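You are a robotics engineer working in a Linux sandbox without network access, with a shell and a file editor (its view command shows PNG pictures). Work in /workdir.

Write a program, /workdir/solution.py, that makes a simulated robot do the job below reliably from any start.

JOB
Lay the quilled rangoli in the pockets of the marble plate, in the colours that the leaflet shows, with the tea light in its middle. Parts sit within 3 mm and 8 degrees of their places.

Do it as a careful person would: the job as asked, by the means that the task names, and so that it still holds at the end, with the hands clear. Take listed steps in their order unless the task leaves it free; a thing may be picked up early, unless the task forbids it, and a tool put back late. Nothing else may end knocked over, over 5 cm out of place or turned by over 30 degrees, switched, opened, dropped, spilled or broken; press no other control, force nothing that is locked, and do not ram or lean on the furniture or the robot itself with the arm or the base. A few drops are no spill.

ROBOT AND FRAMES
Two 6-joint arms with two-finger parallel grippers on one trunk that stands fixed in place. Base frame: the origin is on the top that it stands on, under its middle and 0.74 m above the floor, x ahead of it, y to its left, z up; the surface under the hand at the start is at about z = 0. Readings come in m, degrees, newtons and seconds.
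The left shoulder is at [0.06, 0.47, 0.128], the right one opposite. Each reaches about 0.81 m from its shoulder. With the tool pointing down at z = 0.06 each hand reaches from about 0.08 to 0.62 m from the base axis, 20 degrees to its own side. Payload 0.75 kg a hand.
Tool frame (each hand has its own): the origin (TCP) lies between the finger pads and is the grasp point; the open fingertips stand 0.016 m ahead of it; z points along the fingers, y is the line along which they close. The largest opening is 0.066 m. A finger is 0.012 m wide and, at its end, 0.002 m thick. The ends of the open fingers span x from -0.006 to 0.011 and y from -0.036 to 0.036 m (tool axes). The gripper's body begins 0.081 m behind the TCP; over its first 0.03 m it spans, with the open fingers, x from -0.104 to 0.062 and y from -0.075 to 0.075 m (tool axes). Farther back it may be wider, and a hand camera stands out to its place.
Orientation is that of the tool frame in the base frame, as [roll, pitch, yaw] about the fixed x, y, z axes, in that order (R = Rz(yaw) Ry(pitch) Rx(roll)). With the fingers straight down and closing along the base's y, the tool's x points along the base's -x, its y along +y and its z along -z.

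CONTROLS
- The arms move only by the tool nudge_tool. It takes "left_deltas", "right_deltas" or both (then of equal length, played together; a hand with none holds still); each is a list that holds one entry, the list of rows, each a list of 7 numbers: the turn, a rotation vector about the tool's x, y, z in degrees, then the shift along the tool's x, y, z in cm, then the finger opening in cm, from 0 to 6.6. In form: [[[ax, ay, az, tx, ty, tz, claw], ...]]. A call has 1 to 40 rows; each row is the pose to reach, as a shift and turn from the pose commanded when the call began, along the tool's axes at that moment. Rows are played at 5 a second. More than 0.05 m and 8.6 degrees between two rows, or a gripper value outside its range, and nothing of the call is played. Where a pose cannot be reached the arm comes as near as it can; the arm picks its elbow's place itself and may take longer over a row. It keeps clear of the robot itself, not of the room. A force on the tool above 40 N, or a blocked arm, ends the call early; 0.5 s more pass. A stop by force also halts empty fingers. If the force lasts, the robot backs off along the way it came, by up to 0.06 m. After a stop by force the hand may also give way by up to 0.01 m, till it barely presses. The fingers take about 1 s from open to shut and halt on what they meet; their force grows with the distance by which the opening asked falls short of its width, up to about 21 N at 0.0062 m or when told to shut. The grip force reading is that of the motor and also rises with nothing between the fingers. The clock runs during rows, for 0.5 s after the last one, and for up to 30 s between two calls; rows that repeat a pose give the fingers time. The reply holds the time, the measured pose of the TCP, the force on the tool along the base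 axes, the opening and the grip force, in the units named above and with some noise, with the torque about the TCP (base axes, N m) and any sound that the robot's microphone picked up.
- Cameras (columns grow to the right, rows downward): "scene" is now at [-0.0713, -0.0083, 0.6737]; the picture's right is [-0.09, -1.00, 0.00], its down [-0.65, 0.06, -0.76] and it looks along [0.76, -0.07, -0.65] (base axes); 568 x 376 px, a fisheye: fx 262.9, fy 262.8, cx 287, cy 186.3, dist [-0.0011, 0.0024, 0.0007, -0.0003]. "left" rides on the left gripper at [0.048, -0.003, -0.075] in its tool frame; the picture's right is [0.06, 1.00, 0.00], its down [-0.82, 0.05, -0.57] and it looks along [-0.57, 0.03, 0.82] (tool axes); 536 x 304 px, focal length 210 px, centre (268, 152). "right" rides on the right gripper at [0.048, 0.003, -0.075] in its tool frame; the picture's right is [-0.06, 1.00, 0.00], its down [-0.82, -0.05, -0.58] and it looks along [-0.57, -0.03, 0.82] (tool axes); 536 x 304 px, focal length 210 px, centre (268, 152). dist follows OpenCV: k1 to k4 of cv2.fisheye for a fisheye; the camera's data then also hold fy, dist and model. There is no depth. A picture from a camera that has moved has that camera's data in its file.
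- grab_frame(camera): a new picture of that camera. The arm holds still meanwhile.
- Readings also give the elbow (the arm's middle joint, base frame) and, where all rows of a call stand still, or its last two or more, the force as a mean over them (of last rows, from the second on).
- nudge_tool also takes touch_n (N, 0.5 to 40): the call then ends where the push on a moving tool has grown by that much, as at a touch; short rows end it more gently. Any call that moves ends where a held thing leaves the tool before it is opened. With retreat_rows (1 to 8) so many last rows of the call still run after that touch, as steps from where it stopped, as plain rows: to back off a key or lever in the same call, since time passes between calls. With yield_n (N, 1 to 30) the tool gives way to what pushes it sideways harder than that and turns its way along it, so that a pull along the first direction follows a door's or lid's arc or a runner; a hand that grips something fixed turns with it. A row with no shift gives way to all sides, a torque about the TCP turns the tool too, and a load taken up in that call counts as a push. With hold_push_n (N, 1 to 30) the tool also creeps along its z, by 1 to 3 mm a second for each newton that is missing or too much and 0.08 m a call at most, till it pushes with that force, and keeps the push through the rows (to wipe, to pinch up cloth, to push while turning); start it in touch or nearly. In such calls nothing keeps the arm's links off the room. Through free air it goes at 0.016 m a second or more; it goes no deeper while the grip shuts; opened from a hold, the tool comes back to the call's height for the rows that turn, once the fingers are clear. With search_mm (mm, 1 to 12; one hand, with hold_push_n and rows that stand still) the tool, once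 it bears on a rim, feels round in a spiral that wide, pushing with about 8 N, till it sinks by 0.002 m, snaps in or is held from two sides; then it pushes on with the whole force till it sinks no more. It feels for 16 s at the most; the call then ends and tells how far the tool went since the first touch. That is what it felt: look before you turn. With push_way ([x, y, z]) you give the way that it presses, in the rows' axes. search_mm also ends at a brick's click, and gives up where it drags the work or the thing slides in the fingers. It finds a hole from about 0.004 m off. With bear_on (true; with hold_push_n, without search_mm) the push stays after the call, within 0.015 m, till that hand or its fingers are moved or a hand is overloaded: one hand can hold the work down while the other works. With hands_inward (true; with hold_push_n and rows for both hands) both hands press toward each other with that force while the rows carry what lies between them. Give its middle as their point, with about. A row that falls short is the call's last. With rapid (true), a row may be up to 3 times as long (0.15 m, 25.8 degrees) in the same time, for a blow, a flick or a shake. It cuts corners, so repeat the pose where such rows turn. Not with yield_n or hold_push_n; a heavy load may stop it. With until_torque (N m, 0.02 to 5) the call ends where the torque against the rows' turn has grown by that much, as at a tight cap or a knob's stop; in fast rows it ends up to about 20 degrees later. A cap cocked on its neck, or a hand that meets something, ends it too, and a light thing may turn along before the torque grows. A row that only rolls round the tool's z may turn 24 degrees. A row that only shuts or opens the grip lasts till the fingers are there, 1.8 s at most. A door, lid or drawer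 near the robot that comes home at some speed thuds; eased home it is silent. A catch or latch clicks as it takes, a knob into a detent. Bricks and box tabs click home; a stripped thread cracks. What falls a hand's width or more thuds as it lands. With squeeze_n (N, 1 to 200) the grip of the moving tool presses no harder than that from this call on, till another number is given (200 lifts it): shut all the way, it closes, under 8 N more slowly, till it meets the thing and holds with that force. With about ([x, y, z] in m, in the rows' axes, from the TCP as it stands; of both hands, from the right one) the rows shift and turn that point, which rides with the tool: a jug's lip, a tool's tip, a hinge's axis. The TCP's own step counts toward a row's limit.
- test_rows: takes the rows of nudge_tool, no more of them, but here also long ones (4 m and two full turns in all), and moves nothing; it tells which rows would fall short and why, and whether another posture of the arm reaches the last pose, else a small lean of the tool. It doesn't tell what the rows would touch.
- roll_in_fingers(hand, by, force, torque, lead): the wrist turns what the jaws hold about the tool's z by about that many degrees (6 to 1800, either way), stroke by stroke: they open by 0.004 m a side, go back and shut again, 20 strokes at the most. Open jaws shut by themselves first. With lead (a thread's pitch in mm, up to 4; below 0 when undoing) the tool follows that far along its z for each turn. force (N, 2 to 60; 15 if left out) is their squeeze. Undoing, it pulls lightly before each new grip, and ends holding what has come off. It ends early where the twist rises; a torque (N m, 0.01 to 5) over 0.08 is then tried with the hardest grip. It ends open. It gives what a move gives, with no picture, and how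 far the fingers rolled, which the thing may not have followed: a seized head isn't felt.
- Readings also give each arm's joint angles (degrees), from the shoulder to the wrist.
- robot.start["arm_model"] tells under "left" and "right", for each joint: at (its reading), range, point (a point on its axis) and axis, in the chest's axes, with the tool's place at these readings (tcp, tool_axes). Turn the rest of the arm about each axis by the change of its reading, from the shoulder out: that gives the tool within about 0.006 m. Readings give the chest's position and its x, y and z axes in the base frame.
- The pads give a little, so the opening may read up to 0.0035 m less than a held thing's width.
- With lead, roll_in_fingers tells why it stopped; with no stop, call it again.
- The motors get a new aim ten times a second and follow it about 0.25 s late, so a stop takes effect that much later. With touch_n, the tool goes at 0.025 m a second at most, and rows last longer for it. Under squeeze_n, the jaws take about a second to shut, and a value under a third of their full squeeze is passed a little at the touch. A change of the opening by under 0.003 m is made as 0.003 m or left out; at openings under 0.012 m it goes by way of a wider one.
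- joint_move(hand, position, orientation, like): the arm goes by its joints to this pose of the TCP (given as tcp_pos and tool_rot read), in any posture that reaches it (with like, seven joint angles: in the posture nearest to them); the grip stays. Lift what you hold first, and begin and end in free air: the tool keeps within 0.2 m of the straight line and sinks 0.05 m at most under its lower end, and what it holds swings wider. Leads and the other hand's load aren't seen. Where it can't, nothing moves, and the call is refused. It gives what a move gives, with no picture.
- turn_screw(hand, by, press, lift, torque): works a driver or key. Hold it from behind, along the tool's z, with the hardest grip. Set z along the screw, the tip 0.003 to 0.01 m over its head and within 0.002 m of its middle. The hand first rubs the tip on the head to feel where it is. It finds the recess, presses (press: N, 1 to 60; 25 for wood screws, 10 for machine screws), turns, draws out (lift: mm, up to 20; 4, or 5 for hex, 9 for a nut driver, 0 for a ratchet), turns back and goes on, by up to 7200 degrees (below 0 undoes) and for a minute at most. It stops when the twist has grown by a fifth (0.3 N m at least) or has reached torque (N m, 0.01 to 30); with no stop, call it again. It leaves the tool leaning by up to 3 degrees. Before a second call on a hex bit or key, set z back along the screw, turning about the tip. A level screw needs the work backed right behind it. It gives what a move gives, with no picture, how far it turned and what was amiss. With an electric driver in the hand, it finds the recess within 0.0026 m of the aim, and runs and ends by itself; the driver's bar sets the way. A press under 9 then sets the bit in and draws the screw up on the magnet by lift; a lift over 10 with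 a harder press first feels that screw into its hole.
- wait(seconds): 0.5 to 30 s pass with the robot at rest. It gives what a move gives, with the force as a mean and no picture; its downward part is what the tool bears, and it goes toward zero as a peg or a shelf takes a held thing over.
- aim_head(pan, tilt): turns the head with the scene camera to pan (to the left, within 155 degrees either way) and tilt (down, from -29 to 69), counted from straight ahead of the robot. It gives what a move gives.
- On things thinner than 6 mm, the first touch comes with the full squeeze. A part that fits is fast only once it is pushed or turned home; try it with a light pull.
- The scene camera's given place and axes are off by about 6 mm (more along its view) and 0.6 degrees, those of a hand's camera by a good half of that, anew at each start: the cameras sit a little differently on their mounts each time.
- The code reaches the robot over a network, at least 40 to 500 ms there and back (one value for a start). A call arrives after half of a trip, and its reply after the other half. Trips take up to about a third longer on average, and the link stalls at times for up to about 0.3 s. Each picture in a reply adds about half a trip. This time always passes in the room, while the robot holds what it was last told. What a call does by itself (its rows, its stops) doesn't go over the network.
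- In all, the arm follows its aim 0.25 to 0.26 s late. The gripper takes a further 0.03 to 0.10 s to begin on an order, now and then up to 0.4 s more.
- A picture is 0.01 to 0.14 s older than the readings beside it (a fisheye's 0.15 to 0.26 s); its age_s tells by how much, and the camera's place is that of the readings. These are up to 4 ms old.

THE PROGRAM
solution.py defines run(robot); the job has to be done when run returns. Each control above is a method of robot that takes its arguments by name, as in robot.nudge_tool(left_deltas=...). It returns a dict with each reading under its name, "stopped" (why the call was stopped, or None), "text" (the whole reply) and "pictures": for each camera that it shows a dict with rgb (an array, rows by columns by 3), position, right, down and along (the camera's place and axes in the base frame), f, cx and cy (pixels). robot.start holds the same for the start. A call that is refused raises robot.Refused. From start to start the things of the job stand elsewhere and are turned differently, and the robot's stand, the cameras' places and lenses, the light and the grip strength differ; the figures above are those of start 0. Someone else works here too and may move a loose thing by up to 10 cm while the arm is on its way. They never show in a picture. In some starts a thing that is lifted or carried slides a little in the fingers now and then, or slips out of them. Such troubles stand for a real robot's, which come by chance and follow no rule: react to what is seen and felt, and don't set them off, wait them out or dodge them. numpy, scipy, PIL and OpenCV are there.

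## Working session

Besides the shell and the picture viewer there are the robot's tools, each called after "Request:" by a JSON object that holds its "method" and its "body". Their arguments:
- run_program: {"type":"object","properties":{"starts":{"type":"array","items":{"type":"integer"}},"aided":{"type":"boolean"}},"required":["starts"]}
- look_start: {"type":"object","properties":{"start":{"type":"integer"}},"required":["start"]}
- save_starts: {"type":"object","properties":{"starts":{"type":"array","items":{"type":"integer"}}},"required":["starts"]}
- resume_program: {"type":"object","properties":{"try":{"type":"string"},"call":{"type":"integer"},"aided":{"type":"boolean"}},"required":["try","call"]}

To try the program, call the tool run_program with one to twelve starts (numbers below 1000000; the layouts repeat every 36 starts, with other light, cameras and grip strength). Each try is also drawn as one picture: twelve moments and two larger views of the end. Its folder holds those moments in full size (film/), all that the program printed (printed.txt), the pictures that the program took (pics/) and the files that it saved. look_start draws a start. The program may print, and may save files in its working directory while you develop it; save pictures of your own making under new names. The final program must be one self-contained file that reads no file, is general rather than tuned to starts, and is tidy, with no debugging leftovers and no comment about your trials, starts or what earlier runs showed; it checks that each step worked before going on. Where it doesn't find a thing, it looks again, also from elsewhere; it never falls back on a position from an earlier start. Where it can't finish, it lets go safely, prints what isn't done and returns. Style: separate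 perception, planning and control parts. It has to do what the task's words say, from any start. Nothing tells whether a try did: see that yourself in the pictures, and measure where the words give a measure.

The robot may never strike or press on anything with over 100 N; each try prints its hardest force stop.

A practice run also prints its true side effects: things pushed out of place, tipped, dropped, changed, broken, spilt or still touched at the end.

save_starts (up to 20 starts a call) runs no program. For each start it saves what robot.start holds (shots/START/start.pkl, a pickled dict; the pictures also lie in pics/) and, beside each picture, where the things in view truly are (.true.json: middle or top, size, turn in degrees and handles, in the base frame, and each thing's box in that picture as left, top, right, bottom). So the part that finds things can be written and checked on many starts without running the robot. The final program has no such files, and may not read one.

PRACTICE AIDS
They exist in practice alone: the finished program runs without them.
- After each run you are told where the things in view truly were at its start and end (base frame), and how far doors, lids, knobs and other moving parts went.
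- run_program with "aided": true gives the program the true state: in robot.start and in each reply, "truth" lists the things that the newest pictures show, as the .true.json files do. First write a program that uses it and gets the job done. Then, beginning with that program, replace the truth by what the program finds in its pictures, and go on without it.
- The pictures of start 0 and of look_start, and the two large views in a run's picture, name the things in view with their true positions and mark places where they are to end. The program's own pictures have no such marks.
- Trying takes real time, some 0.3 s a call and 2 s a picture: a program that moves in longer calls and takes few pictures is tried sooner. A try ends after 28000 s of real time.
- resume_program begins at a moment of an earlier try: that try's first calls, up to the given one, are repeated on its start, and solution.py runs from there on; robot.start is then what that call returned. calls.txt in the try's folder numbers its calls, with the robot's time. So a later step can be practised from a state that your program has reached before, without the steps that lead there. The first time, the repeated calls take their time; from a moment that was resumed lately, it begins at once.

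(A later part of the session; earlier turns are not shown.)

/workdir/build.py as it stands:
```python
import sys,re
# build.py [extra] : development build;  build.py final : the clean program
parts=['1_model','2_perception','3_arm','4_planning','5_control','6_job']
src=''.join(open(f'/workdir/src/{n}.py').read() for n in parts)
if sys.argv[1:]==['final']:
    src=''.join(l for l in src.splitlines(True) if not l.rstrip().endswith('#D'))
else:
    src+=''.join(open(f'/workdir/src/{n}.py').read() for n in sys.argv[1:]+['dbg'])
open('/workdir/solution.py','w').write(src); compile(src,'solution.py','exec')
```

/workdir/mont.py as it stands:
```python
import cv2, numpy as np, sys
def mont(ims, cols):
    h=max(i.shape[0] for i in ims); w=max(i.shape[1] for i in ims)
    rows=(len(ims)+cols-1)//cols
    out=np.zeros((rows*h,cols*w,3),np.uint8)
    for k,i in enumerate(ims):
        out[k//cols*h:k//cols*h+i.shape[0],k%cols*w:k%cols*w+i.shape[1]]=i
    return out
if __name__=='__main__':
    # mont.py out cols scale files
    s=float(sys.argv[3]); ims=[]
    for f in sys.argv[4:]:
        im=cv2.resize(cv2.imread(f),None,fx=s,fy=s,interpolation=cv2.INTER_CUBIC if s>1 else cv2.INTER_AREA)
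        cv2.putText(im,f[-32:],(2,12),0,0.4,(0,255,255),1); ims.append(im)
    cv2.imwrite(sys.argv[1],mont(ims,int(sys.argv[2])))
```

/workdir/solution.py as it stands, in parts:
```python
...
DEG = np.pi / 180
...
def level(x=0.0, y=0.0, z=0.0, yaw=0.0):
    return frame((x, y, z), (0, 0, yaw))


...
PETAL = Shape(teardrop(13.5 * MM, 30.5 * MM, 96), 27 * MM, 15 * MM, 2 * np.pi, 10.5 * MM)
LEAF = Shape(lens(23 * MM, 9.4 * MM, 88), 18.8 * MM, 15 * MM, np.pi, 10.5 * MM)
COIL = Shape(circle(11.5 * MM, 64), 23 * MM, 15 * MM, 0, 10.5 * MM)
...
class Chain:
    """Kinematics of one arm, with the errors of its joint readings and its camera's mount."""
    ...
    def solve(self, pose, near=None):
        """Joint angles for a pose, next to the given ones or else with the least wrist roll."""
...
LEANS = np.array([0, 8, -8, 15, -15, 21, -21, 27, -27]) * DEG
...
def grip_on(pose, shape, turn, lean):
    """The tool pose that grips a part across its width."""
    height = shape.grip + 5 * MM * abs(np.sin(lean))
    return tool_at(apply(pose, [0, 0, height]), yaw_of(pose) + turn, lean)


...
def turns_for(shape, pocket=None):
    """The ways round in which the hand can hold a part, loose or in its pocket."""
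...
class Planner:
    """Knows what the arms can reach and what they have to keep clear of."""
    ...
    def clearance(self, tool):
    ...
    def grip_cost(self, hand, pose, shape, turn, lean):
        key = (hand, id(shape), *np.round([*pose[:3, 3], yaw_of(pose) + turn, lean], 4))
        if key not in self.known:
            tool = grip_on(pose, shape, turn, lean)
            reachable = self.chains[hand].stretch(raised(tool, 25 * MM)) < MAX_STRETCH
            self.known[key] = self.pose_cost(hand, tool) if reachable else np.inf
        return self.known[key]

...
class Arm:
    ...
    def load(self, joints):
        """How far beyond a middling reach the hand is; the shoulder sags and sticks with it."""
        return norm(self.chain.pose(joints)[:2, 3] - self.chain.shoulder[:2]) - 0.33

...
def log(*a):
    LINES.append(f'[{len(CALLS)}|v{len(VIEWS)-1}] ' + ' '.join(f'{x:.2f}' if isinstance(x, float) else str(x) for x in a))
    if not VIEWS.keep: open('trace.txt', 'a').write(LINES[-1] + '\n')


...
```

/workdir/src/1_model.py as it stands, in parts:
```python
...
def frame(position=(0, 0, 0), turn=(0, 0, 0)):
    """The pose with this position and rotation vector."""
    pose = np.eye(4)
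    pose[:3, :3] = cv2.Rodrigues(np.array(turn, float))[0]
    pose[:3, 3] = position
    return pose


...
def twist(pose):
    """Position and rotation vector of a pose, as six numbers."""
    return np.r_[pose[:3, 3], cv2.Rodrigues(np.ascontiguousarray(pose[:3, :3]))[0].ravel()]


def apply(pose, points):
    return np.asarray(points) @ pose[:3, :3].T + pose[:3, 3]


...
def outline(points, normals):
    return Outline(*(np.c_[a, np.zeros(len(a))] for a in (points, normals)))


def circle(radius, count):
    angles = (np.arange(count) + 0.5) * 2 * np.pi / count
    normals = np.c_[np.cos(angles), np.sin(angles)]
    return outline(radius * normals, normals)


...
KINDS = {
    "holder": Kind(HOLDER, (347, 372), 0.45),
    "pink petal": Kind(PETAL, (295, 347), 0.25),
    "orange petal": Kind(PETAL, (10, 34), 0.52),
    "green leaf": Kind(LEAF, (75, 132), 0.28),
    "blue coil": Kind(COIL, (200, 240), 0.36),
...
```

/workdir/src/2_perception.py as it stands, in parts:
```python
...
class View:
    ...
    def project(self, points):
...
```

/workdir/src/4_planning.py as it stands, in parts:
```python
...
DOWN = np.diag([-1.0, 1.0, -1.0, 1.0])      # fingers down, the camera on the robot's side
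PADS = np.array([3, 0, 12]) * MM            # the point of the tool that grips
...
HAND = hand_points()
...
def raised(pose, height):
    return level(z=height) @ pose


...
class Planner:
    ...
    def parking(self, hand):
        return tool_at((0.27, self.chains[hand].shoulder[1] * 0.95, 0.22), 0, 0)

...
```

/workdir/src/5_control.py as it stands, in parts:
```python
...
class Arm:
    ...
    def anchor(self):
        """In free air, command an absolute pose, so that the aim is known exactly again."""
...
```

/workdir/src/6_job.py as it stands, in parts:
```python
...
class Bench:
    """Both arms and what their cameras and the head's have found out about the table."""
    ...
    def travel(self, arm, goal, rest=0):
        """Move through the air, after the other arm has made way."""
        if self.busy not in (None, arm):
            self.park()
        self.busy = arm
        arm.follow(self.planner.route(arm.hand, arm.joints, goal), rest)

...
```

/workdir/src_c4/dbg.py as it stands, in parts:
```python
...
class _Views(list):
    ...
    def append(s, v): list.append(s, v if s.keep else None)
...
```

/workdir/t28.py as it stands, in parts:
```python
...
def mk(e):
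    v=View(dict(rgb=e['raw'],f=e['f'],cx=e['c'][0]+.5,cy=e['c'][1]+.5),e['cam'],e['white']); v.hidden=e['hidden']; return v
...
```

```bash
cd /workdir; sed -n '/== tea/,$p' runs/015_start3/trace.txt | grep -v settle | cut -c1-170 | head -70; grep -n "== green" -A22 runs/015_start16/trace.txt | grep "v5[7-9]\|v6[0-9]\|v7[0-2]" | grep -v "settle\|room\|inspect" | cut -c1-150
```

```text
[560|v107] == tea light [ 448.69 -329.76    2.  ] pocket 19 right 2.38 -15.00 
[562|v108] inspect tea light 0.82 88 0.98 -0.76 [ 447.34 -329.23    3.99   -0.08   -0.02   -0.  ]
[562|v108] room 23.52
[564|v109] inspect tea light 0.79 89 0.99 -1.10 [ 447.25 -329.12    3.83   -0.13    0.01   -0.  ]
[564|v109] room 22.16
[569|v109] grip 36.70 [ 1.04  0.88 -0.24 -0.2   0.01 -0.45]
[573|v110]   top 33 0.56 [ 3.06  1.8  -2.97  1.45 -2.04 -0.02]
[573|v110] held [ 2.42  1.35 -2.99 -0.   -0.   -0.04] y -0.08 w 36.70
[573|v110] plate 42 1.00 0.01 [-0.09 -0.24  0.01 -0.03  0.1   0.  ]
[573|v110] holder 76 1.00 -1.01 [-0.31 -1.29 -0.02  0.    0.01 -0.  ]
[574|v110]   down [-1.74 -0.47 13.   -0.17  0.27  0.09]
[575|v110]   trim [-0.49  1.6  12.2   0.27 -0.03  0.05]
[576|v110]   trim [-0.54  1.2  11.9   0.13 -0.    0.02]
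[577|v110]   trim [-0.4   0.41 11.    0.08  0.08  0.02]
[578|v110]   press [-0.01  0.55  7.3   0.08  0.08  0.03] [0. 0.]
[579|v110]   circle [ 0.25 -1.54  6.81 -0.18 -0.22 -0.08] [ 0.01 -0.38]
[580|v110]   circle [ 1.19 -0.45  5.41 -0.14 -0.44  0.19] [-0.16  0.69]
[581|v110]   home [ 2.32  0.75  3.11  0.18 -0.58 -0.15]
[583|v111]   top 33 0.56 [-0.1   0.44 -1.21 -1.85  4.18 -0.01]
[583|v111] held [ 1.22  1.02 -0.    0.   -0.   -0.08] y 0.19 w 36.70
[583|v111] plate 40 1.00 0.00 [-0.18 -0.14  0.    0.04  0.11  0.  ]
[583|v111] holder 69 0.96 -1.02 [-0.08 -1.13 -0.02  0.    0.01  0.  ]
[584|v111]   down [ 1.45  0.11 20.32 -0.33 -0.26  0.18]
[585|v111]   trim [-1.1   0.42 11.62 -0.07  0.04  0.19]
[586|v111]   trim [ 0.13  1.56 11.62  0.32 -0.18  0.05]
[587|v111]   trim [ 0.28 -0.2  11.22  0.12 -0.07  0.02]
[588|v111]   press [-0.18 -1.05  5.53  0.04 -0.12  0.  ] [0. 0.]
[589|v111]   home [ 1.36  0.74  4.35  0.53 -0.64  0.03]
[589|v111] PUTBACK
[596|v111] == tea light [ 447.25 -329.12    3.83] pocket 19 right 2.36 -15.00 
[598|v112] inspect tea light 0.82 90 1.00 -0.71 [ 450.39 -328.9     4.     -0.1     0.02   -0.  ]
[598|v112] room 21.86
[600|v113] inspect tea light 0.79 86 0.96 -0.98 [ 450.09 -328.56    3.77   -0.27   -0.02   -0.  ]
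[600|v113] room 22.18
[604|v113] grip 36.70 [ 0.37 -0.47  0.31 -0.19 -0.07  0.32]
[608|v114]   top 29 0.48 [ 2.81  1.41 -5.29  2.03 -4.21  0.36]
[608|v114] held [0. 0. 0. 0. 0. 0.] y 0.00 w 36.70
[608|v114] plate 43 1.00 -0.00 [ 0.12 -0.21  0.24  0.01  0.03 -0.  ]
[608|v114] holder 74 0.99 -0.98 [-0.05 -1.08 -0.02  0.    0.01 -0.  ]
[609|v114]   down [-2.26 -1.25 15.21 -0.1   0.22  0.08]
[610|v114]   trim [ 0.82 -0.61 12.58  0.29 -0.    0.14]
[611|v114]   trim [ 2.26 -0.93 11.57  0.21 -0.43 -0.44]
[612|v114]   trim [-1.03 -0.72 10.32 -0.35  0.41 -0.15]
[613|v114]   press [-0.73 -0.04  3.3  -0.12  0.08  0.06] [0. 0.]
[614|v114]   home [ 0.73  1.06  3.07  0.16 -0.34  0.06]
[616|v115]   top 29 0.48 [ 1.98  4.86 -3.68 11.26 -3.13 -0.04]
[616|v115] held [-0. -0.  0.  0.  0.  0.] y 0.00 w 36.70
[616|v115] plate 41 1.00 -0.01 [-0.2  -0.11  0.36  0.1   0.08  0.  ]
[616|v115] holder 70 1.00 -0.99 [-0.21 -0.82 -0.02 -0.01  0.01 -0.  ]
[617|v115]   down [-0.64  2.52 17.66 -0.1  -0.09 -0.01]
[618|v115]   trim [ 0.07 -0.44 12.57 -0.1  -0.08 -0.01]
[619|v115]   trim [-0.58  0.03 10.17  0.06  0.03  0.05]
[620|v115]   trim [-0.45 -0.86  8.49 -0.1   0.28  0.05]
[621|v115]   press [ 0.11 -0.28  4.78  0.01  0.11  0.05] [0. 0.]
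[622|v115]   home [ 1.52  0.54  2.65  0.23 -0.22  0.06]
[622|v115] PUTBACK
[629|v115] == tea light [ 450.09 -328.56    3.77] pocket 19 right 2.34 -15.00 
[631|v116] inspect tea light 0.81 90 1.00 -0.79 [ 450.44 -329.12    3.99   -0.08    0.     -0.  ]
[631|v116] room 21.36
[633|v117] inspect tea light 0.78 85 0.94 -1.14 [ 450.3  -328.83    4.03   -0.19   -0.03   -0.  ]
[633|v117] room 22.17
[636|v117] grip 36.70 [-0.21  0.03  0.62 -0.03  0.21 -0.26]
[640|v118]   top 32 0.55 [ 1.51  2.   -4.22  2.51 -0.2  -0.04]
[640|v118] held [ 1.45  1.22 -4.24 -0.    0.   -0.04] y 0.31 w 36.70
[640|v118] plate 41 1.00 -0.01 [-0.08  0.23  0.19  0.04  0.06  0.  ]
[640|v118] holder 74 1.00 -1.06 [-0.16 -1.21 -0.02  0.    0.01 -0.  ]
[641|v118]   down [-0.63  0.2  12.8  -0.32  0.03  0.01]
[642|v118]   trim [-0.05 -0.14 13.39 -0.02  0.11 -0.01]
[643|v118]   trim [-1.15 -0.87  8.5  -0.13  0.28 -0.01]
[644|v118]   trim [-0.56 -0.7   8.6  -0.02  0.11 -0.01]
207-[246|v57] plate 253 0.93 -0.07 [ 0.02 -0.18 -0.04  0.13 -0.21  0.03]
208-[246|v57] laid 0 [0.009, 0.024] est 10.00 [-0.34  2.43]
211:[247|v57] == green leaf [447.21 378.97   2.  ] pocket 8 left 0.36 0.00 
221-[257|v59] grip 17.80 [ 0.34  0.13 -0.09  0.17 -0.19  0.08]
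222-[261|v60]   face 0.91094965 [-0.42 -0.14  0.03  0.18  1.39  0.15]
223-[261|v60]   face 0.9025404 [-0.02  0.01  0.04 -0.    0.05  0.03]
224-[261|v60] held [-0.08 -0.18  0.04 -0.    0.05  0.17] y 0.18 w 17.80
225-[261|v60] inhand 1 [0.034, 0.05] est 32.94 [-0.42  5.67]
226-[261|v60] plate 132 1.00 -0.04 [ 0.25  0.1   0.75  0.08 -0.16  0.02]
227-[262|v60]   down [-0.43  0.31 10.03  0.19 -0.14 -0.16]
228-[263|v60]   trim [-0.1   0.16  7.63  0.18 -0.15 -0.13]
229-[264|v60]   trim [ 0.16  0.17  4.94 -0.06  0.13 -0.18]
230-[265|v60]   press [-0.28 -0.3   0.85 -0.07  0.11 -0.04] [0. 0.]
231-[269|v61] plate 244 0.94 -0.04 [-0.17 -0.31  0.5   0.11 -0.17 -0.05]
232-[269|v61] laid 5 [0.009, 0.028] est 10.00 [-0.24  4.36]
233-[269|v61]   face 0.9025427 [-0.71  0.13 -1.    0.86 -5.43 -0.21]
243:[284|v61] == green leaf [272.32 423.75   2.  ] pocket 8 left 0.45 0.00 
250-[291|v63] grip 17.80 [-0.06 -0.26 -0.17 -0.16 -0.04 -0.14]
251-[295|v64]   face 0.90084726 [-1.14 -0.41 -1.08 -1.02  2.35  0.15]
252-[295|v64]   face 0.8972635 [ 0.52  0.05 -0.   -0.    0.03  0.23]
253-[295|v64] held [-0.01 -0.08 -0.   -0.    0.03  0.36] y 0.08 w 17.60
254-[295|v64] inhand 0 [0.033, 0.048] est 32.61 [-0.73  4.71]
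255-[295|v64] plate 140 0.99 -0.01 [ 0.21  0.18  0.54  0.11 -0.11  0.04]
256-[296|v64]   down [ 0.27  0.43 11.01  0.25  0.02 -0.19]
257-[297|v64]   trim [ 0.01 -0.03  7.52  0.24  0.   -0.16]
258-[298|v64]   trim [-0.15 -0.13  5.38 -0.05 -0.13 -0.04]
259-[299|v64]   press [-0.22 -0.22 -0.5  -0.19  0.04  0.04] [0. 0.]
260-[303|v65] plate 242 0.94 -0.03 [ 0.18 -0.13  0.52  0.11 -0.15  0.01]
261-[303|v65] laid 0 [0.009, 0.024] est 10.00 [-0.55  4.31]
262-[303|v65]   face 0.91734374 [-0.27 -0.14 -1.85  0.34 -0.65 -0.3 ]
263-[303|v65] CHECK green leaf [-0.44 -0.23 -1.85  0.34 -0.65 -0.3 ] tilt 0.73
264:[304|v65] == green leaf [447.54 378.95   4.09] pocket 7 left 0.53 0.00 
272-[312|v67] grip 17.80 [-0.23  0.12  1.02 -0.04  0.03  0.16]
273-[316|v68]   face 0.87614024 [-1.12 -0.58 -0.7  -1.46  1.87  0.22]
274-[316|v68]   face 0.8701929 [ 0.35  0.03  0.01 -0.    0.03  0.15]
275-[316|v68] held [-0.28 -0.17  0.01 -0.    0.03  0.35] y 0.17 w 17.80
276-[316|v68] inhand 0 [0.036, 0.051] est 35.01 [-0.99  4.11]
277-[316|v68] plate 78 1.00 -0.02 [-0.49 -0.37  0.61  0.05 -0.16 -0.03]
278-[317|v68]   down [-0.86  0.05 10.53  0.05  0.    0.24]
279-[318|v68]   trim [ 0.56 -0.47  7.93  0.05  0.02  0.08]
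280-[319|v68]   trim [ 0.6  -0.9   5.14 -0.13 -0.06 -0.2 ]
281-[320|v68]   trim [ 0.47 -1.02  3.52 -0.33 -0.06 -0.19]
282-[321|v68]   press [-0.03  0.37  1.36 -0.03 -0.04 -0.27] [0. 0.]
283-[322|v68]   circle [-0.58 -0.03  0.24  0.08  0.07 -0.44] [ 0.02 -0.26]
284-[326|v69] plate 99 1.00 -0.02 [ 0.13 -0.06  0.35  0.11 -0.15  0.  ]
285-[326|v69] laid 7 [0.009, 0.029] est 10.00 [-0.34  3.46]
286-[326|v69]   face 0.88182306 [ 0.04  0.19 -0.32  0.72 -6.91 -1.88]
294:[339|v69] == green leaf [447.66 380.08   3.95] pocket 7 left 0.53 0.00 
301-[346|v71] grip 17.80 [-0.23 -0.14 -0.38  0.08  0.22  0.4 ]
302-[350|v72]   face 0.87990564 [-1.29 -0.14 -0.82  0.14  1.95 -0.06]
303-[350|v72]   face 0.87789917 [ 0.39  0.04 -0.    0.    0.02  0.06]
304-[350|v72] held [-0.39 -0.13 -0.    0.    0.02  0.  ] y 0.14 w 17.80
305-[350|v72] inhand 0 [0.036, 0.051] est 34.54 [-0.9   3.43]
306-[350|v72] plate 78 1.00 -0.01 [-0.24  0.4   0.71  0.06 -0.18 -0.06]
307-[351|v72]   down [ 0.15 -0.26 10.78 -0.1  -0.21  0.07]
308-[352|v72]   trim [-1.66 -0.14  5.86 -0.22  0.2   0.13]
309-[353|v72]   trim [-0.16 -0.83  4.08 -0.12 -0.19  0.25]
310-[354|v72]   trim [ 0.26 -0.14  4.37  0.09 -0.08  0.05]
311-[355|v72]   press [ 0.36  0.53  1.49 -0.02  0.23 -0.22] [0. 0.]
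312-[356|v72]   circle [-0.47 -0.15 -0.17  0.37  0.26  0.02] [-0.25 -0.37]
```

```bash
cd /workdir; cat > t37.py <<'EOF'
import pickle
exec(open('solution.py').read())
start,calls=pickle.load(open('runs/015_start1/log.pkl','rb'))
ch={h:Chain(start,h) for h in('left','right')}; P=Planner(ch)
print(ch['left'].limits/DEG)
pose=level(.223,.505,0,92*DEG)
for turn in (0,np.pi):
  for lean in LEANS[[0,3,4,7,8]]:
    t=grip_on(pose,LEAF,turn,lean); q=ch['left'].solve(t)
    print(turn,round(lean/DEG),round(P.clearance(t)*1e3),(q/DEG).round())
import glob
for f in sorted(glob.glob('runs/015_start1/pics/*scene.png'))[:3]: print(f)
EOF
python3 t37.py
```

```text
[[-175.  175.]
 [-104.   70.]
 [   2.  178.]
 [-175.  175.]
 [-105.  126.]
 [-175.  175.]]
0 0 4 [-13. -20. 154.   0.  46.  79.]
0 15 6 [-30. -15. 152.  17.  52.  50.]
0 -15 4 [  6. -20. 155. -20.  48. 112.]
0 27 12 [-40.  -8. 149.  25.  59.  35.]
0 -27 4 [ 19. -14. 154. -31.  54. 133.]
3.141592653589793 0 5 [-11. -21. 155.  -0.  46. -99.]
3.141592653589793 15 4 [  8. -19. 155. -20.  48. -66.]
3.141592653589793 -15 5 [ -28.  -16.  152.   17.   52. -128.]
3.141592653589793 27 4 [ 21. -13. 154. -31.  54. -45.]
3.141592653589793 -27 10 [ -39.   -9.  149.   25.   59. -144.]
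runs/015_start1/pics/000_scene.png
runs/015_start1/pics/009_scene.png
runs/015_start1/pics/052_scene.png
```

```bash
cd /workdir; cat > t38.py <<'EOF'
import pickle,collections
start,calls=pickle.load(open('runs/015_start16/log.pkl','rb'))
C=collections.Counter()
for n,k,r in calls:
    if n=='grab_frame':
        for t in r.get('truth',[]): C[(t['name'],tuple(t['foot_top_z']),t['centre'][2],t['tilt'])]+=1
for k,v in sorted(C.items()):
    if v>6: print(k,v)
print([t for t in start['truth']][:2])
EOF
python3 t38.py; grep -h CHECK runs/015*/trace.txt | awk '{print}' | python3 -c "
import sys,re,numpy as np,collections
D=collections.defaultdict(list)
for l in sys.stdin:
    x=list(map(float,re.search(r'\[([^\]]*)\] tilt',l.split('CHECK')[1]).group(1).split())); k=l.split('CHECK')[1].split('[')[0].split()[-1]
    if float(l.split()[-1])<3: D[k].append(x[2])
for k,v in D.items(): print(k,len(v),np.mean(v).round(2),np.std(v).round(2))"
```

```text
('large quilled coil', (0.004, 0.019), 0.012, 0) 519
('large quilled coil', (0.009, 0.024), 0.017, 0) 91
('large quilled leaf', (0.004, 0.019), 0.012, 0) 363
('large quilled leaf', (0.009, 0.024), 0.017, 0) 239
('large quilled petal', (0.0, 0.015), 0.008, 0) 36
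('large quilled petal', (0.004, 0.019), 0.012, 0) 164
('large quilled petal', (0.009, 0.024), 0.017, 0) 410
('marble rangoli plate', (0.0, 0.014), 0.007, 0) 123
[{'name': 'marble rangoli plate', 'centre': [0.336, 0.111, 0.007], 'size': [0.25, 0.25, 0.014], 'yaw': -89.0, 'tilt': 0, 'foot_top_z': [0.0, 0.014]}, {'name': 'large quilled petal', 'centre': [0.222, 0.558, 0.008], 'size': [0.044, 0.027, 0.015], 'yaw': 121.0, 'tilt': 0, 'foot_top_z': [0.0, 0.015]}]
holder 4 -2.24 0.08
petal 24 -0.82 0.72
leaf 23 -1.02 0.78
coil 24 -0.63 0.69
light 4 -1.04 0.11
```

View /workdir/runs/015_start1/film.png

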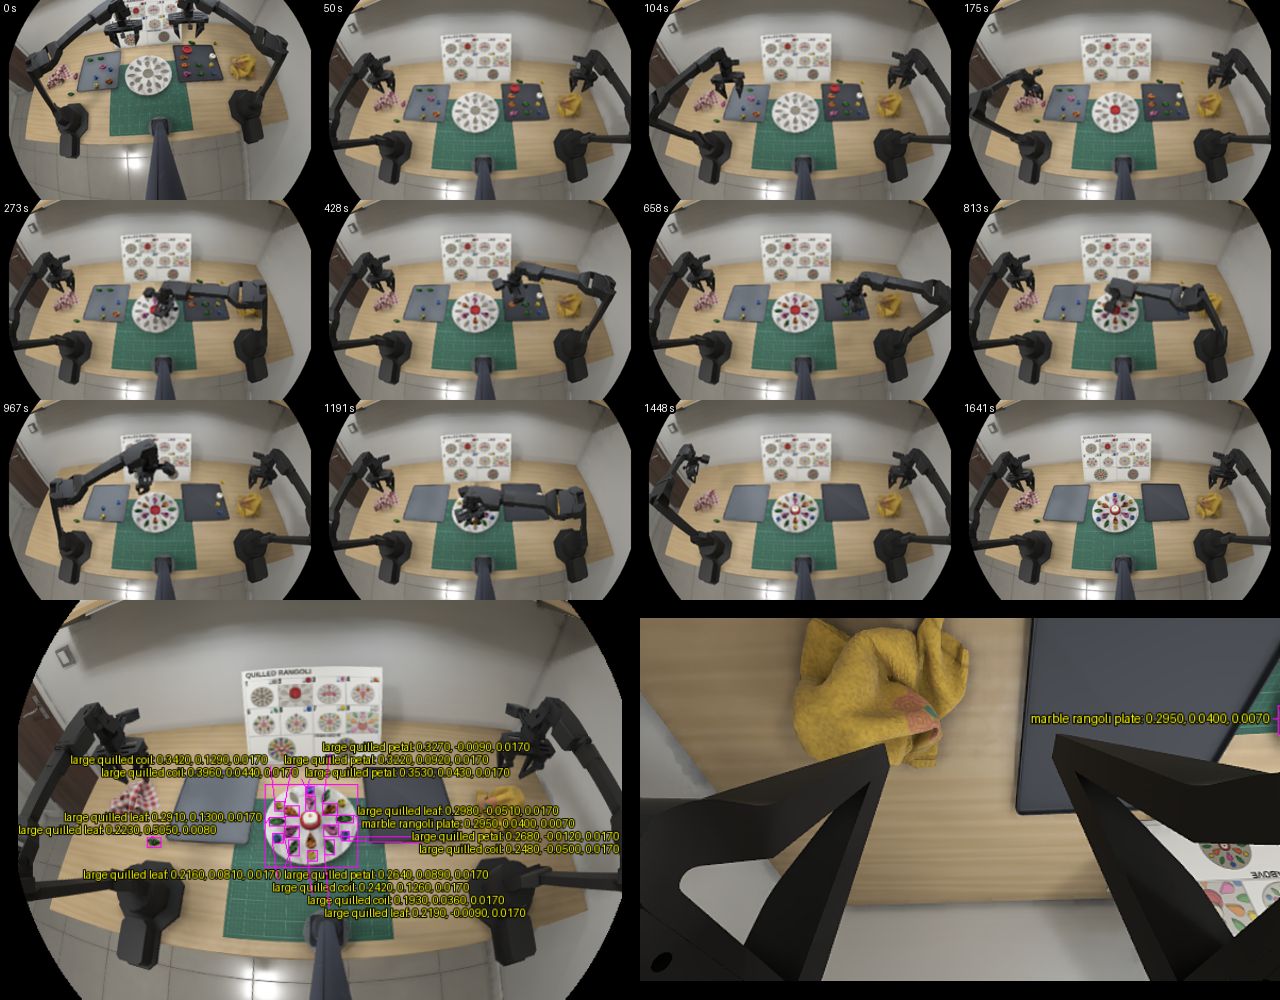

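```bash
cd /workdir; cat > pics.py <<'EOF'
import sys,glob,cv2
from mont import mont
ims=[]
for a in sys.argv[1:]:
    r,vs=a.split(':'); F=sorted(glob.glob(f'runs/{r}/pics/*.png'))[3:]
    for v in vs.split(','):
        im=cv2.imread(F[int(v)]); im=cv2.resize(im,(536,304)); cv2.putText(im,f'{r} {v}',(4,14),0,.5,(0,255,255),1); ims.append(im)
cv2.imwrite('v/a.png',mont(ims,3 if len(ims)>4 else 2))
EOF
python3 pics.py 015_start3:109,110,114 015_start16:118,119 015_start1:160
```

```text
(no output)
```

View /workdir/v/a.png

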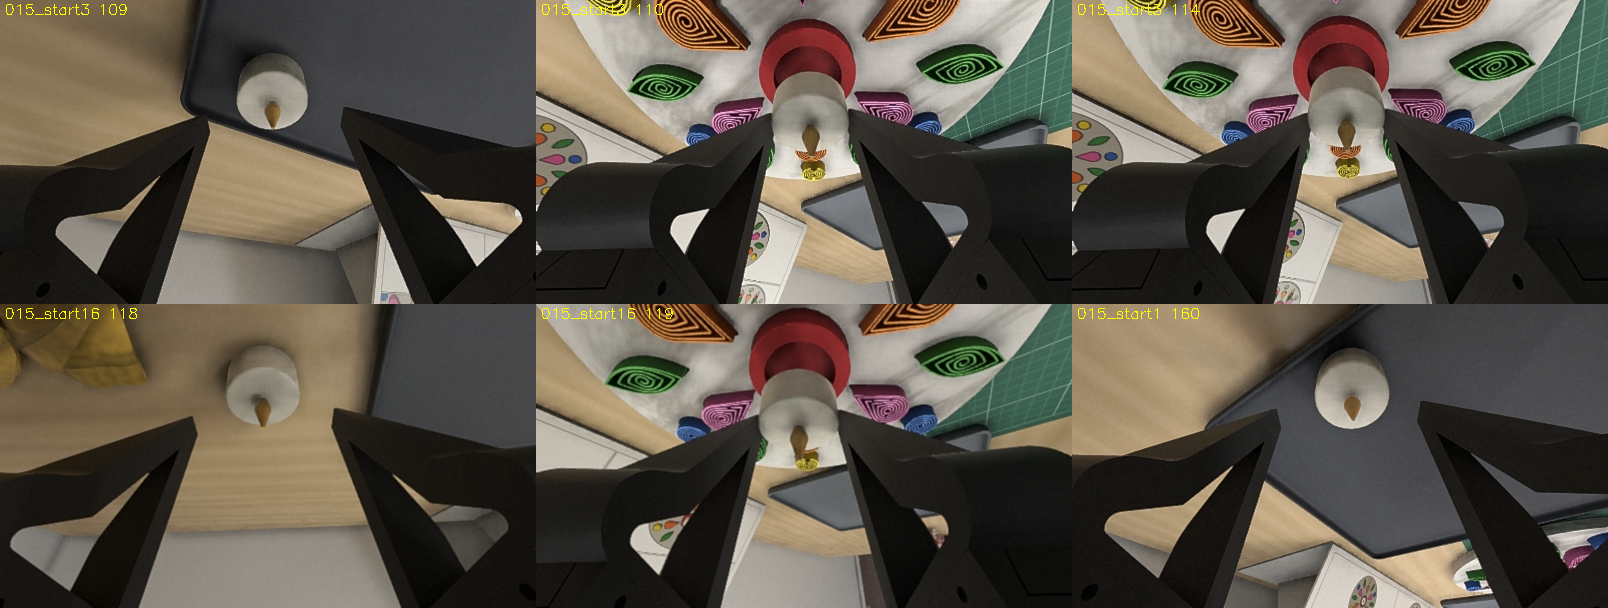

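```bash
cd /workdir; cat > t39.py <<'EOF'
exec(open('t28.py').read().split('for r in sys.argv')[0])
from mont import mont
ims=[]
for r,kind in [('014_start16','tea light'),('014_start3','tea light'),('012_start0','tea light'),('014_start16','holder'),('014_start3','holder'),('012_start0','holder')]:
    D=[e for e in pickle.load(open(f'v/chk_{r}.pkl','rb')) if e.get('kind')==kind and e['tag']=='inspect'][-1:]
    for e in D:
        v=mk(e); sh=KINDS[kind].shape; S=5 if kind!='holder' else 3.4; H=int(250/S)
        c=v.project(apply(e['pose'],[[0,0,.01]]))[0].astype(int); x0,y0=c[0]-H,max(c[1]-H,0)
        im=cv2.resize(((v.raw[y0:y0+2*H,x0:x0+2*H,::-1]**.7)*255).astype(np.uint8),(500,500),interpolation=cv2.INTER_CUBIC); S=500/(2*H)
        for z,col in((0,(255,255,0)),(.018,(0,255,0))):
            for p in v.project(apply(e['pose'],sh.outline.points[::3]+[0,0,z])): cv2.circle(im,tuple(((p-[x0,y0]+.5)*S).astype(int)),1,col,-1)
        ims.append(im); print(r,kind,e['pose'][2,3])
cv2.imwrite('v/a.png',mont(ims,3))
EOF
python3 t39.py
```

```text
014_start16 tea light -0.0008489661148582297
014_start3 tea light 0.003598430835994046
012_start0 tea light 0.004285250800643127
014_start16 holder 0.0037760553202190656
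014_start3 holder 0.003685442612311053
012_start0 holder 0.004517087684348013
```

View /workdir/v/a.png

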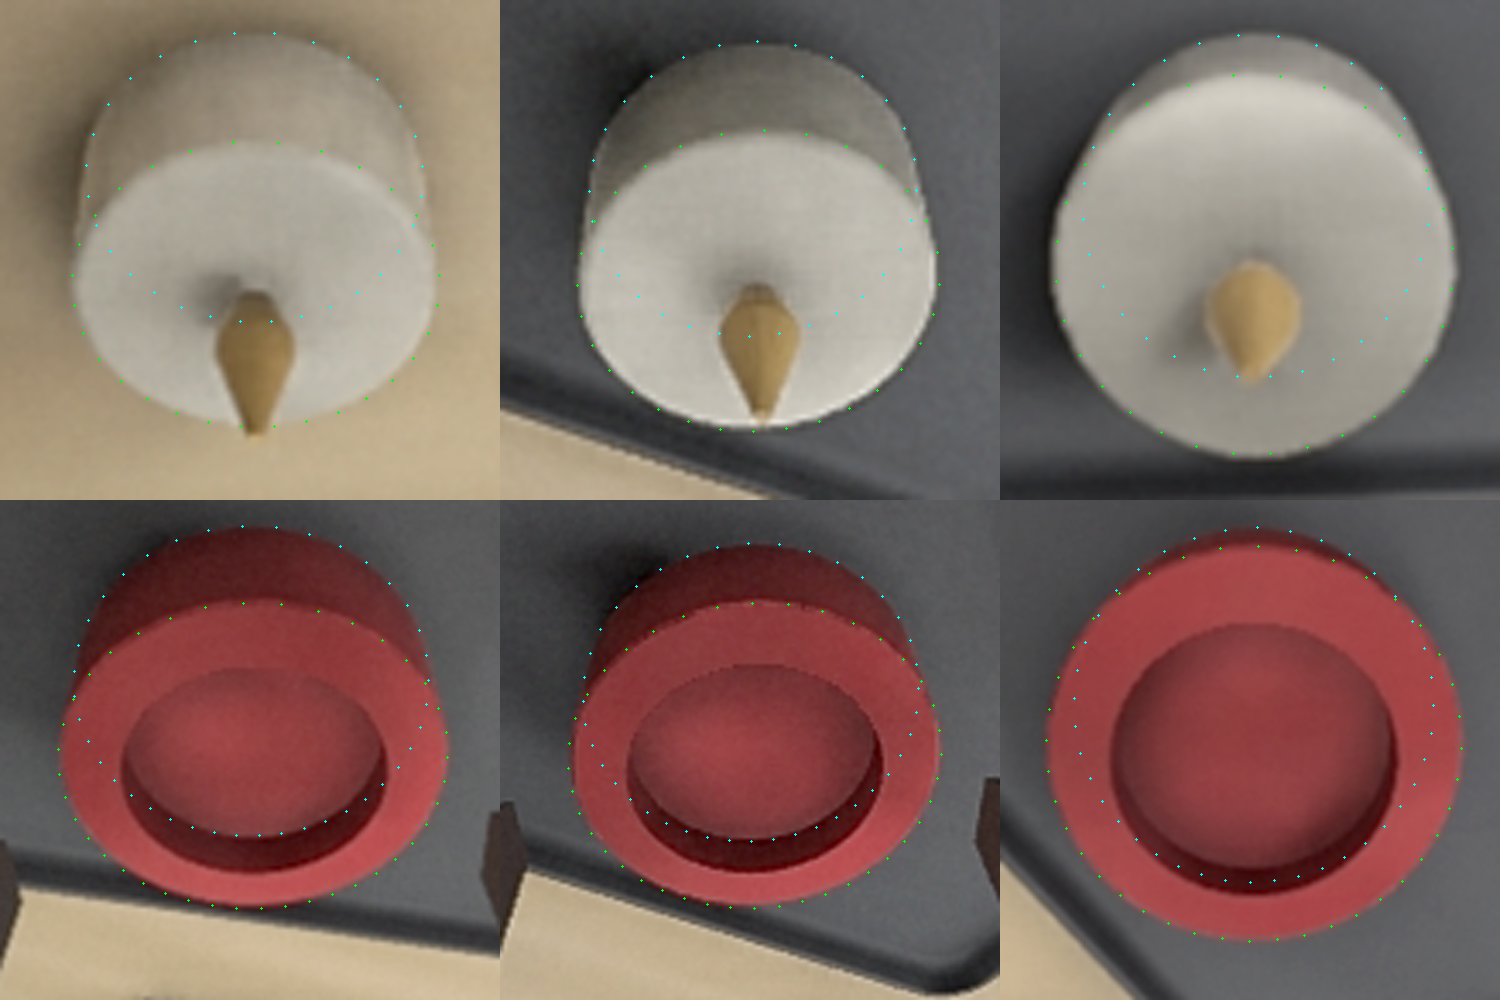

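```bash
cd /workdir; ls shots | wc -l; cat > t40.py <<'EOF'
import pickle,glob,json
exec(open('solution.py').read())
start=pickle.load(open('shots/0/start.pkl','rb'))
ch={h:Chain(start,h) for h in('left','right')}; P=Planner(ch)
SH={'petal':PETAL,'leaf':LEAF,'coil':COIL}
out=[]
for d in sorted(glob.glob('shots/*')):
    T={}
    for f in glob.glob(d+'/pics/*.true.json'):
        j=json.load(open(f)); j=j if isinstance(j,list) else j.get('things',j)
        for t in j: T[tuple(t['centre'])]=t
    for t in T.values():
        k=t['name'].split()[-1]
        if k not in SH: continue
        pose=level(*t['centre'][:2],t['centre'][2]-.0075,t['yaw']*DEG)
        if k=='petal': pose=pose@level(.0085)
        h='left' if pose[1,3]>0 else 'right'
        c=min(P.grip_cost(h,pose,SH[k],turn,lean)+(lean/(11*DEG))**2 for turn in turns_for(SH[k]) for lean in LEANS)
        dist=norm(pose[:2,3]-ch[h].shoulder[:2])
        out.append((dist,d,k,t['centre'],t['yaw'],c))
out.sort(key=lambda o:o[0])
for o in out[:12]: print(o)
print([o for o in out if o[-1]>6])
EOF
python3 t40.py
```

```text
36
(np.float64(0.12727953488287108), 'shots/33', 'leaf', [0.178, 0.518, 0.008], 82.0, np.float64(inf))
(np.float64(0.15888511572831485), 'shots/11', 'leaf', [0.219, 0.475, 0.008], 150.0, np.float64(2.8047564802190714))
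(np.float64(0.1592152002793703), 'shots/3', 'coil', [0.216, 0.437, 0.008], 5.0, np.float64(2.158754665330922))
(np.float64(0.15935394566812583), 'shots/19', 'coil', [0.218, 0.492, 0.008], -109.0, np.float64(1.8609854954849112))
(np.float64(0.16115545290184877), 'shots/12', 'coil', [0.216, 0.511, 0.008], 105.0, np.float64(1.5366156157791122))
(np.float64(0.1612452881342153), 'shots/30', 'petal', [0.215, 0.439, 0.008], -79.0, np.float64(7.023657073138606))
(np.float64(0.16380195359030367), 'shots/32', 'coil', [0.224, -0.471, 0.012], -96.0, np.float64(1.2298344952384004))
(np.float64(0.16380195359030367), 'shots/4', 'coil', [0.224, -0.471, 0.012], -96.0, np.float64(1.2298344952384004))
(np.float64(0.16656194043057976), 'shots/1', 'leaf', [0.223, 0.505, 0.008], 92.0, np.float64(inf))
(np.float64(0.1665708375177643), 'shots/24', 'petal', [0.214, 0.42, 0.008], 38.0, np.float64(3.1451567959684725))
(np.float64(0.16801452318177731), 'shots/17', 'coil', [0.192, 0.574, 0.008], -51.0, np.float64(0.7733800655673042))
(np.float64(0.16806689144504341), 'shots/14', 'coil', [0.21, 0.546, 0.008], -36.0, np.float64(0.7721051180465163))
[(np.float64(0.12727953488287108), 'shots/33', 'leaf', [0.178, 0.518, 0.008], 82.0, np.float64(inf)), (np.float64(0.1612452881342153), 'shots/30', 'petal', [0.215, 0.439, 0.008], -79.0, np.float64(7.023657073138606)), (np.float64(0.16656194043057976), 'shots/1', 'leaf', [0.223, 0.505, 0.008], 92.0, np.float64(inf))]
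```

```bash
cd /workdir; cat > src/exp4.py <<'EOF'


def run(robot):
    bench = Bench(robot)
    arm = bench.arms['left']
    arm.line(bench.planner.parking('left')); arm.anchor()
    def probe(tool):
        origin = inv(arm.chain.pose(arm.aim))
        rows = []
        for p in (raised(tool, 0.12), tool):
            s = twist(origin @ p); rows.append([*(s[3:] / DEG).tolist(), *(s[:3] * 100).tolist(), 3.2])
        try:
            return robot.test_rows(left_deltas=[rows])['text']
        except robot.Refused as e:
            return 'REF ' + str(e)
    seen = {}
    for b in (0, 25, -30):
        for name, yaw, lean, roll in (('radial', 90, 0, 0), ('radial-', -90, 0, 0), ('roll12', 90, 0, -12), ('roll22', 90, 0, -22), ('tang', 0, 0, 0), ('tang15', 0, 15, 0), ('tang-15', 0, -15, 0)):
            line = []
            for r in (0.17, 0.15, 0.135, 0.12, 0.105, 0.09):
                p = arm.chain.shoulder * [1, 1, 0] + [r * np.cos(b * DEG), r * np.sin(b * DEG), 0.0105]
                tool = level(*p, (b + yaw) * DEG) @ DOWN @ frame(turn=(0, lean * DEG, 0)) @ frame(turn=(roll * DEG, 0, 0)) @ frame(-PADS)
                t = probe(tool); key = ''.join(c for c in t if not c.isdigit())
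                if key not in seen: seen[key] = len(seen); print(len(seen) - 1, t[:400])
                pts = apply(tool, HAND)
                line.append(f'{seen[key]}({norm(pts[:, :2] - arm.chain.shoulder[:2], axis=1).min() * 1000:.0f})')
            print(b, name, *line)
    bench.travel(arm, bench.planner.parking('left'))
    robot.aim_head(pan=75, tilt=55); robot.wait(seconds=0.5); robot.grab_frame(camera='scene')
EOF
python3 build.py exp4
```

```text
(no output)
```

Request:
{"method": "run_program", "body": {"starts": [33], "aided": true}}

```text
start 33: the program ran to its end; ended at 51 s after 132 calls; force stops 0; side effects: none; picture: runs/016_start33/film.png
truly, at the start (base frame, m): marble rangoli plate middle [0.284, 0.061, 0.007], turned -91.0 degrees; large quilled petal middle [0.276, 0.403, 0.012], turned -173.0 degrees; large quilled leaf middle [0.178, 0.518, 0.008], turned 82.0 degrees; large quilled coil middle [0.328, 0.363, 0.012], turned 91.0 degrees; large quilled petal middle [0.224, 0.259, 0.012], turned -93.0 degrees; large quilled leaf middle [0.396, 0.335, 0.012], turned -93.0 degrees; large quilled coil middle [0.327, 0.507, 0.008], turned 150.0 degrees; large quilled petal middle [0.224, 0.335, 0.012], turned -76.0 degrees; large quilled leaf middle [0.396, 0.411, 0.012], turned 83.0 degrees; large quilled coil middle [0.284, 0.284, 0.012], turned -9.0 degrees; large quilled petal middle [0.287, -0.157, 0.012], turned 98.0 degrees; large quilled leaf middle [0.225, -0.23, 0.012], turned -84.0 degrees; large quilled coil middle [0.277, -0.309, 0.012], turned -94.0 degrees; large quilled petal middle [0.23, -0.154, 0.012], turned 91.0 degrees; large quilled leaf middle [0.282, -0.233, 0.012], turned -92.0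 degrees; large quilled coil middle [0.22, -0.306, 0.012], turned -100.0 degrees
truly, at the end (base frame, m): marble rangoli plate middle [0.284, 0.061, 0.007], turned -91.0 degrees; large quilled petal middle [0.276, 0.403, 0.012], turned -173.0 degrees; large quilled leaf middle [0.178, 0.518, 0.008], turned 82.0 degrees; large quilled coil middle [0.328, 0.363, 0.012], turned 91.0 degrees; large quilled petal middle [0.224, 0.259, 0.012], turned -93.0 degrees; large quilled leaf middle [0.396, 0.335, 0.012], turned -93.0 degrees; large quilled coil middle [0.327, 0.507, 0.008], turned 150.0 degrees; large quilled petal middle [0.224, 0.335, 0.012], turned -76.0 degrees; large quilled leaf middle [0.396, 0.411, 0.012], turned 83.0 degrees; large quilled coil middle [0.284, 0.284, 0.012], turned -9.0 degrees; large quilled petal middle [0.287, -0.157, 0.012], turned 98.0 degrees; large quilled leaf middle [0.225, -0.23, 0.012], turned -84.0 degrees; large quilled coil middle [0.277, -0.309, 0.012], turned -94.0 degrees; large quilled petal middle [0.23, -0.154, 0.012], turned 91.0 degrees; large quilled leaf middle [0.282, -0.233, 0.012], turned -92.0 degrees; large quilled coil middle [0.22, -0.306, 0.012], turned -100.0 degrees
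0 left hand would fall short: row 2 (row 2: the arm would meet the robot's body; short by 0.016 m and 0.0 degrees; no clear posture reaches the last pose from here; it does with the tool turned by [-11.0, 11.0, 0.0] degrees about the base axes)
1 left hand would fall short: row 2 (row 2: the arm would meet the robot's body; short by 0.066 m and 0.0 degrees; no clear posture reaches the last pose from here; it does with the tool turned by [0.0, 30.0, 0.0] degrees about the base axes)
2 left hand would fall short: row 2 (row 2: the arm would meet the robot's body; short by 0.081 m and 0.0 degrees; no clear posture reaches the last pose from here)
0 radial 0(95) 1(75) 2(60) 2(45) 2(30) 2(15)
0 radial- 1(95) 1(75) 2(60) 2(45) 2(30) 2(15)
3 every row is in reach
0 roll12 3(114) 0(94) 2(79) 2(64) 2(49) 2(34)
0 roll22 3(131) 3(111) 2(96) 2(81) 2(66) 2(51)
0 tang 3(107) 3(87) 3(72) 0(57) 2(42) 2(27)
0 tang15 3(128) 3(108) 3(93) 3(78) 2(63) 2(48)
4 left hand would fall short: row 2 (row 2: the arm would meet the robot's body; short by 0.01 m and 0.0 degrees; no clear posture reaches the last pose from here; it does with the tool turned by [-10.0, 11.0, -3.0] degrees about the base axes)
0 tang-15 4(64) 4(44) 4(29) 2(14) 2(1) 2(4)
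25 radial 0(95) 2(75) 2(60) 2(45) 2(30) 2(15)
25 radial- 0(95) 2(75) 2(60) 2(45) 2(30) 2(15)
25 roll12 3(114) 2(94) 2(79) 2(64) 2(49) 2(34)
25 roll22 3(131) 0(111) 2(96) 2(81) 2(66) 2(51)
25 tang 3(107) 3(87) 3(72) 0(57) 2(42) 2(27)
5 left hand would fall short: row 2 (row 2: the arm would meet the robot's body; short by 0.079 m and 0.0 degrees; another posture of the arm reaches the last pose)
25 tang15 3(128) 3(108) 3(93) 5(78) 2(63) 2(48)
25 tang-15 4(64) 4(44) 0(29) 2(14) 2(1) 2(4)
-30 radial 0(95) 2(75) 2(60) 2(45) 2(30) 2(15)
-30 radial- 1(95) 2(75) 2(60) 2(45) 2(30) 2(15)
-30 roll12 3(114) 2(94) 2(79) 2(64) 2(49) 2(34)
-30 roll22 3(131) 0(111) 2(96) 2(81) 2(66) 2(51)
-30 tang 3(107) 3(87) 3(72) 1(57) 2(42) 2(27)
-30 tang15 3(128) 3(108) 3(93) 3(78) 2(63) 2(48)
-30 tang-15 4(64) 4(44) 1(29) 2(14) 2(1) 2(4)
cpu 1 calls 132 views 0 MB 61
```

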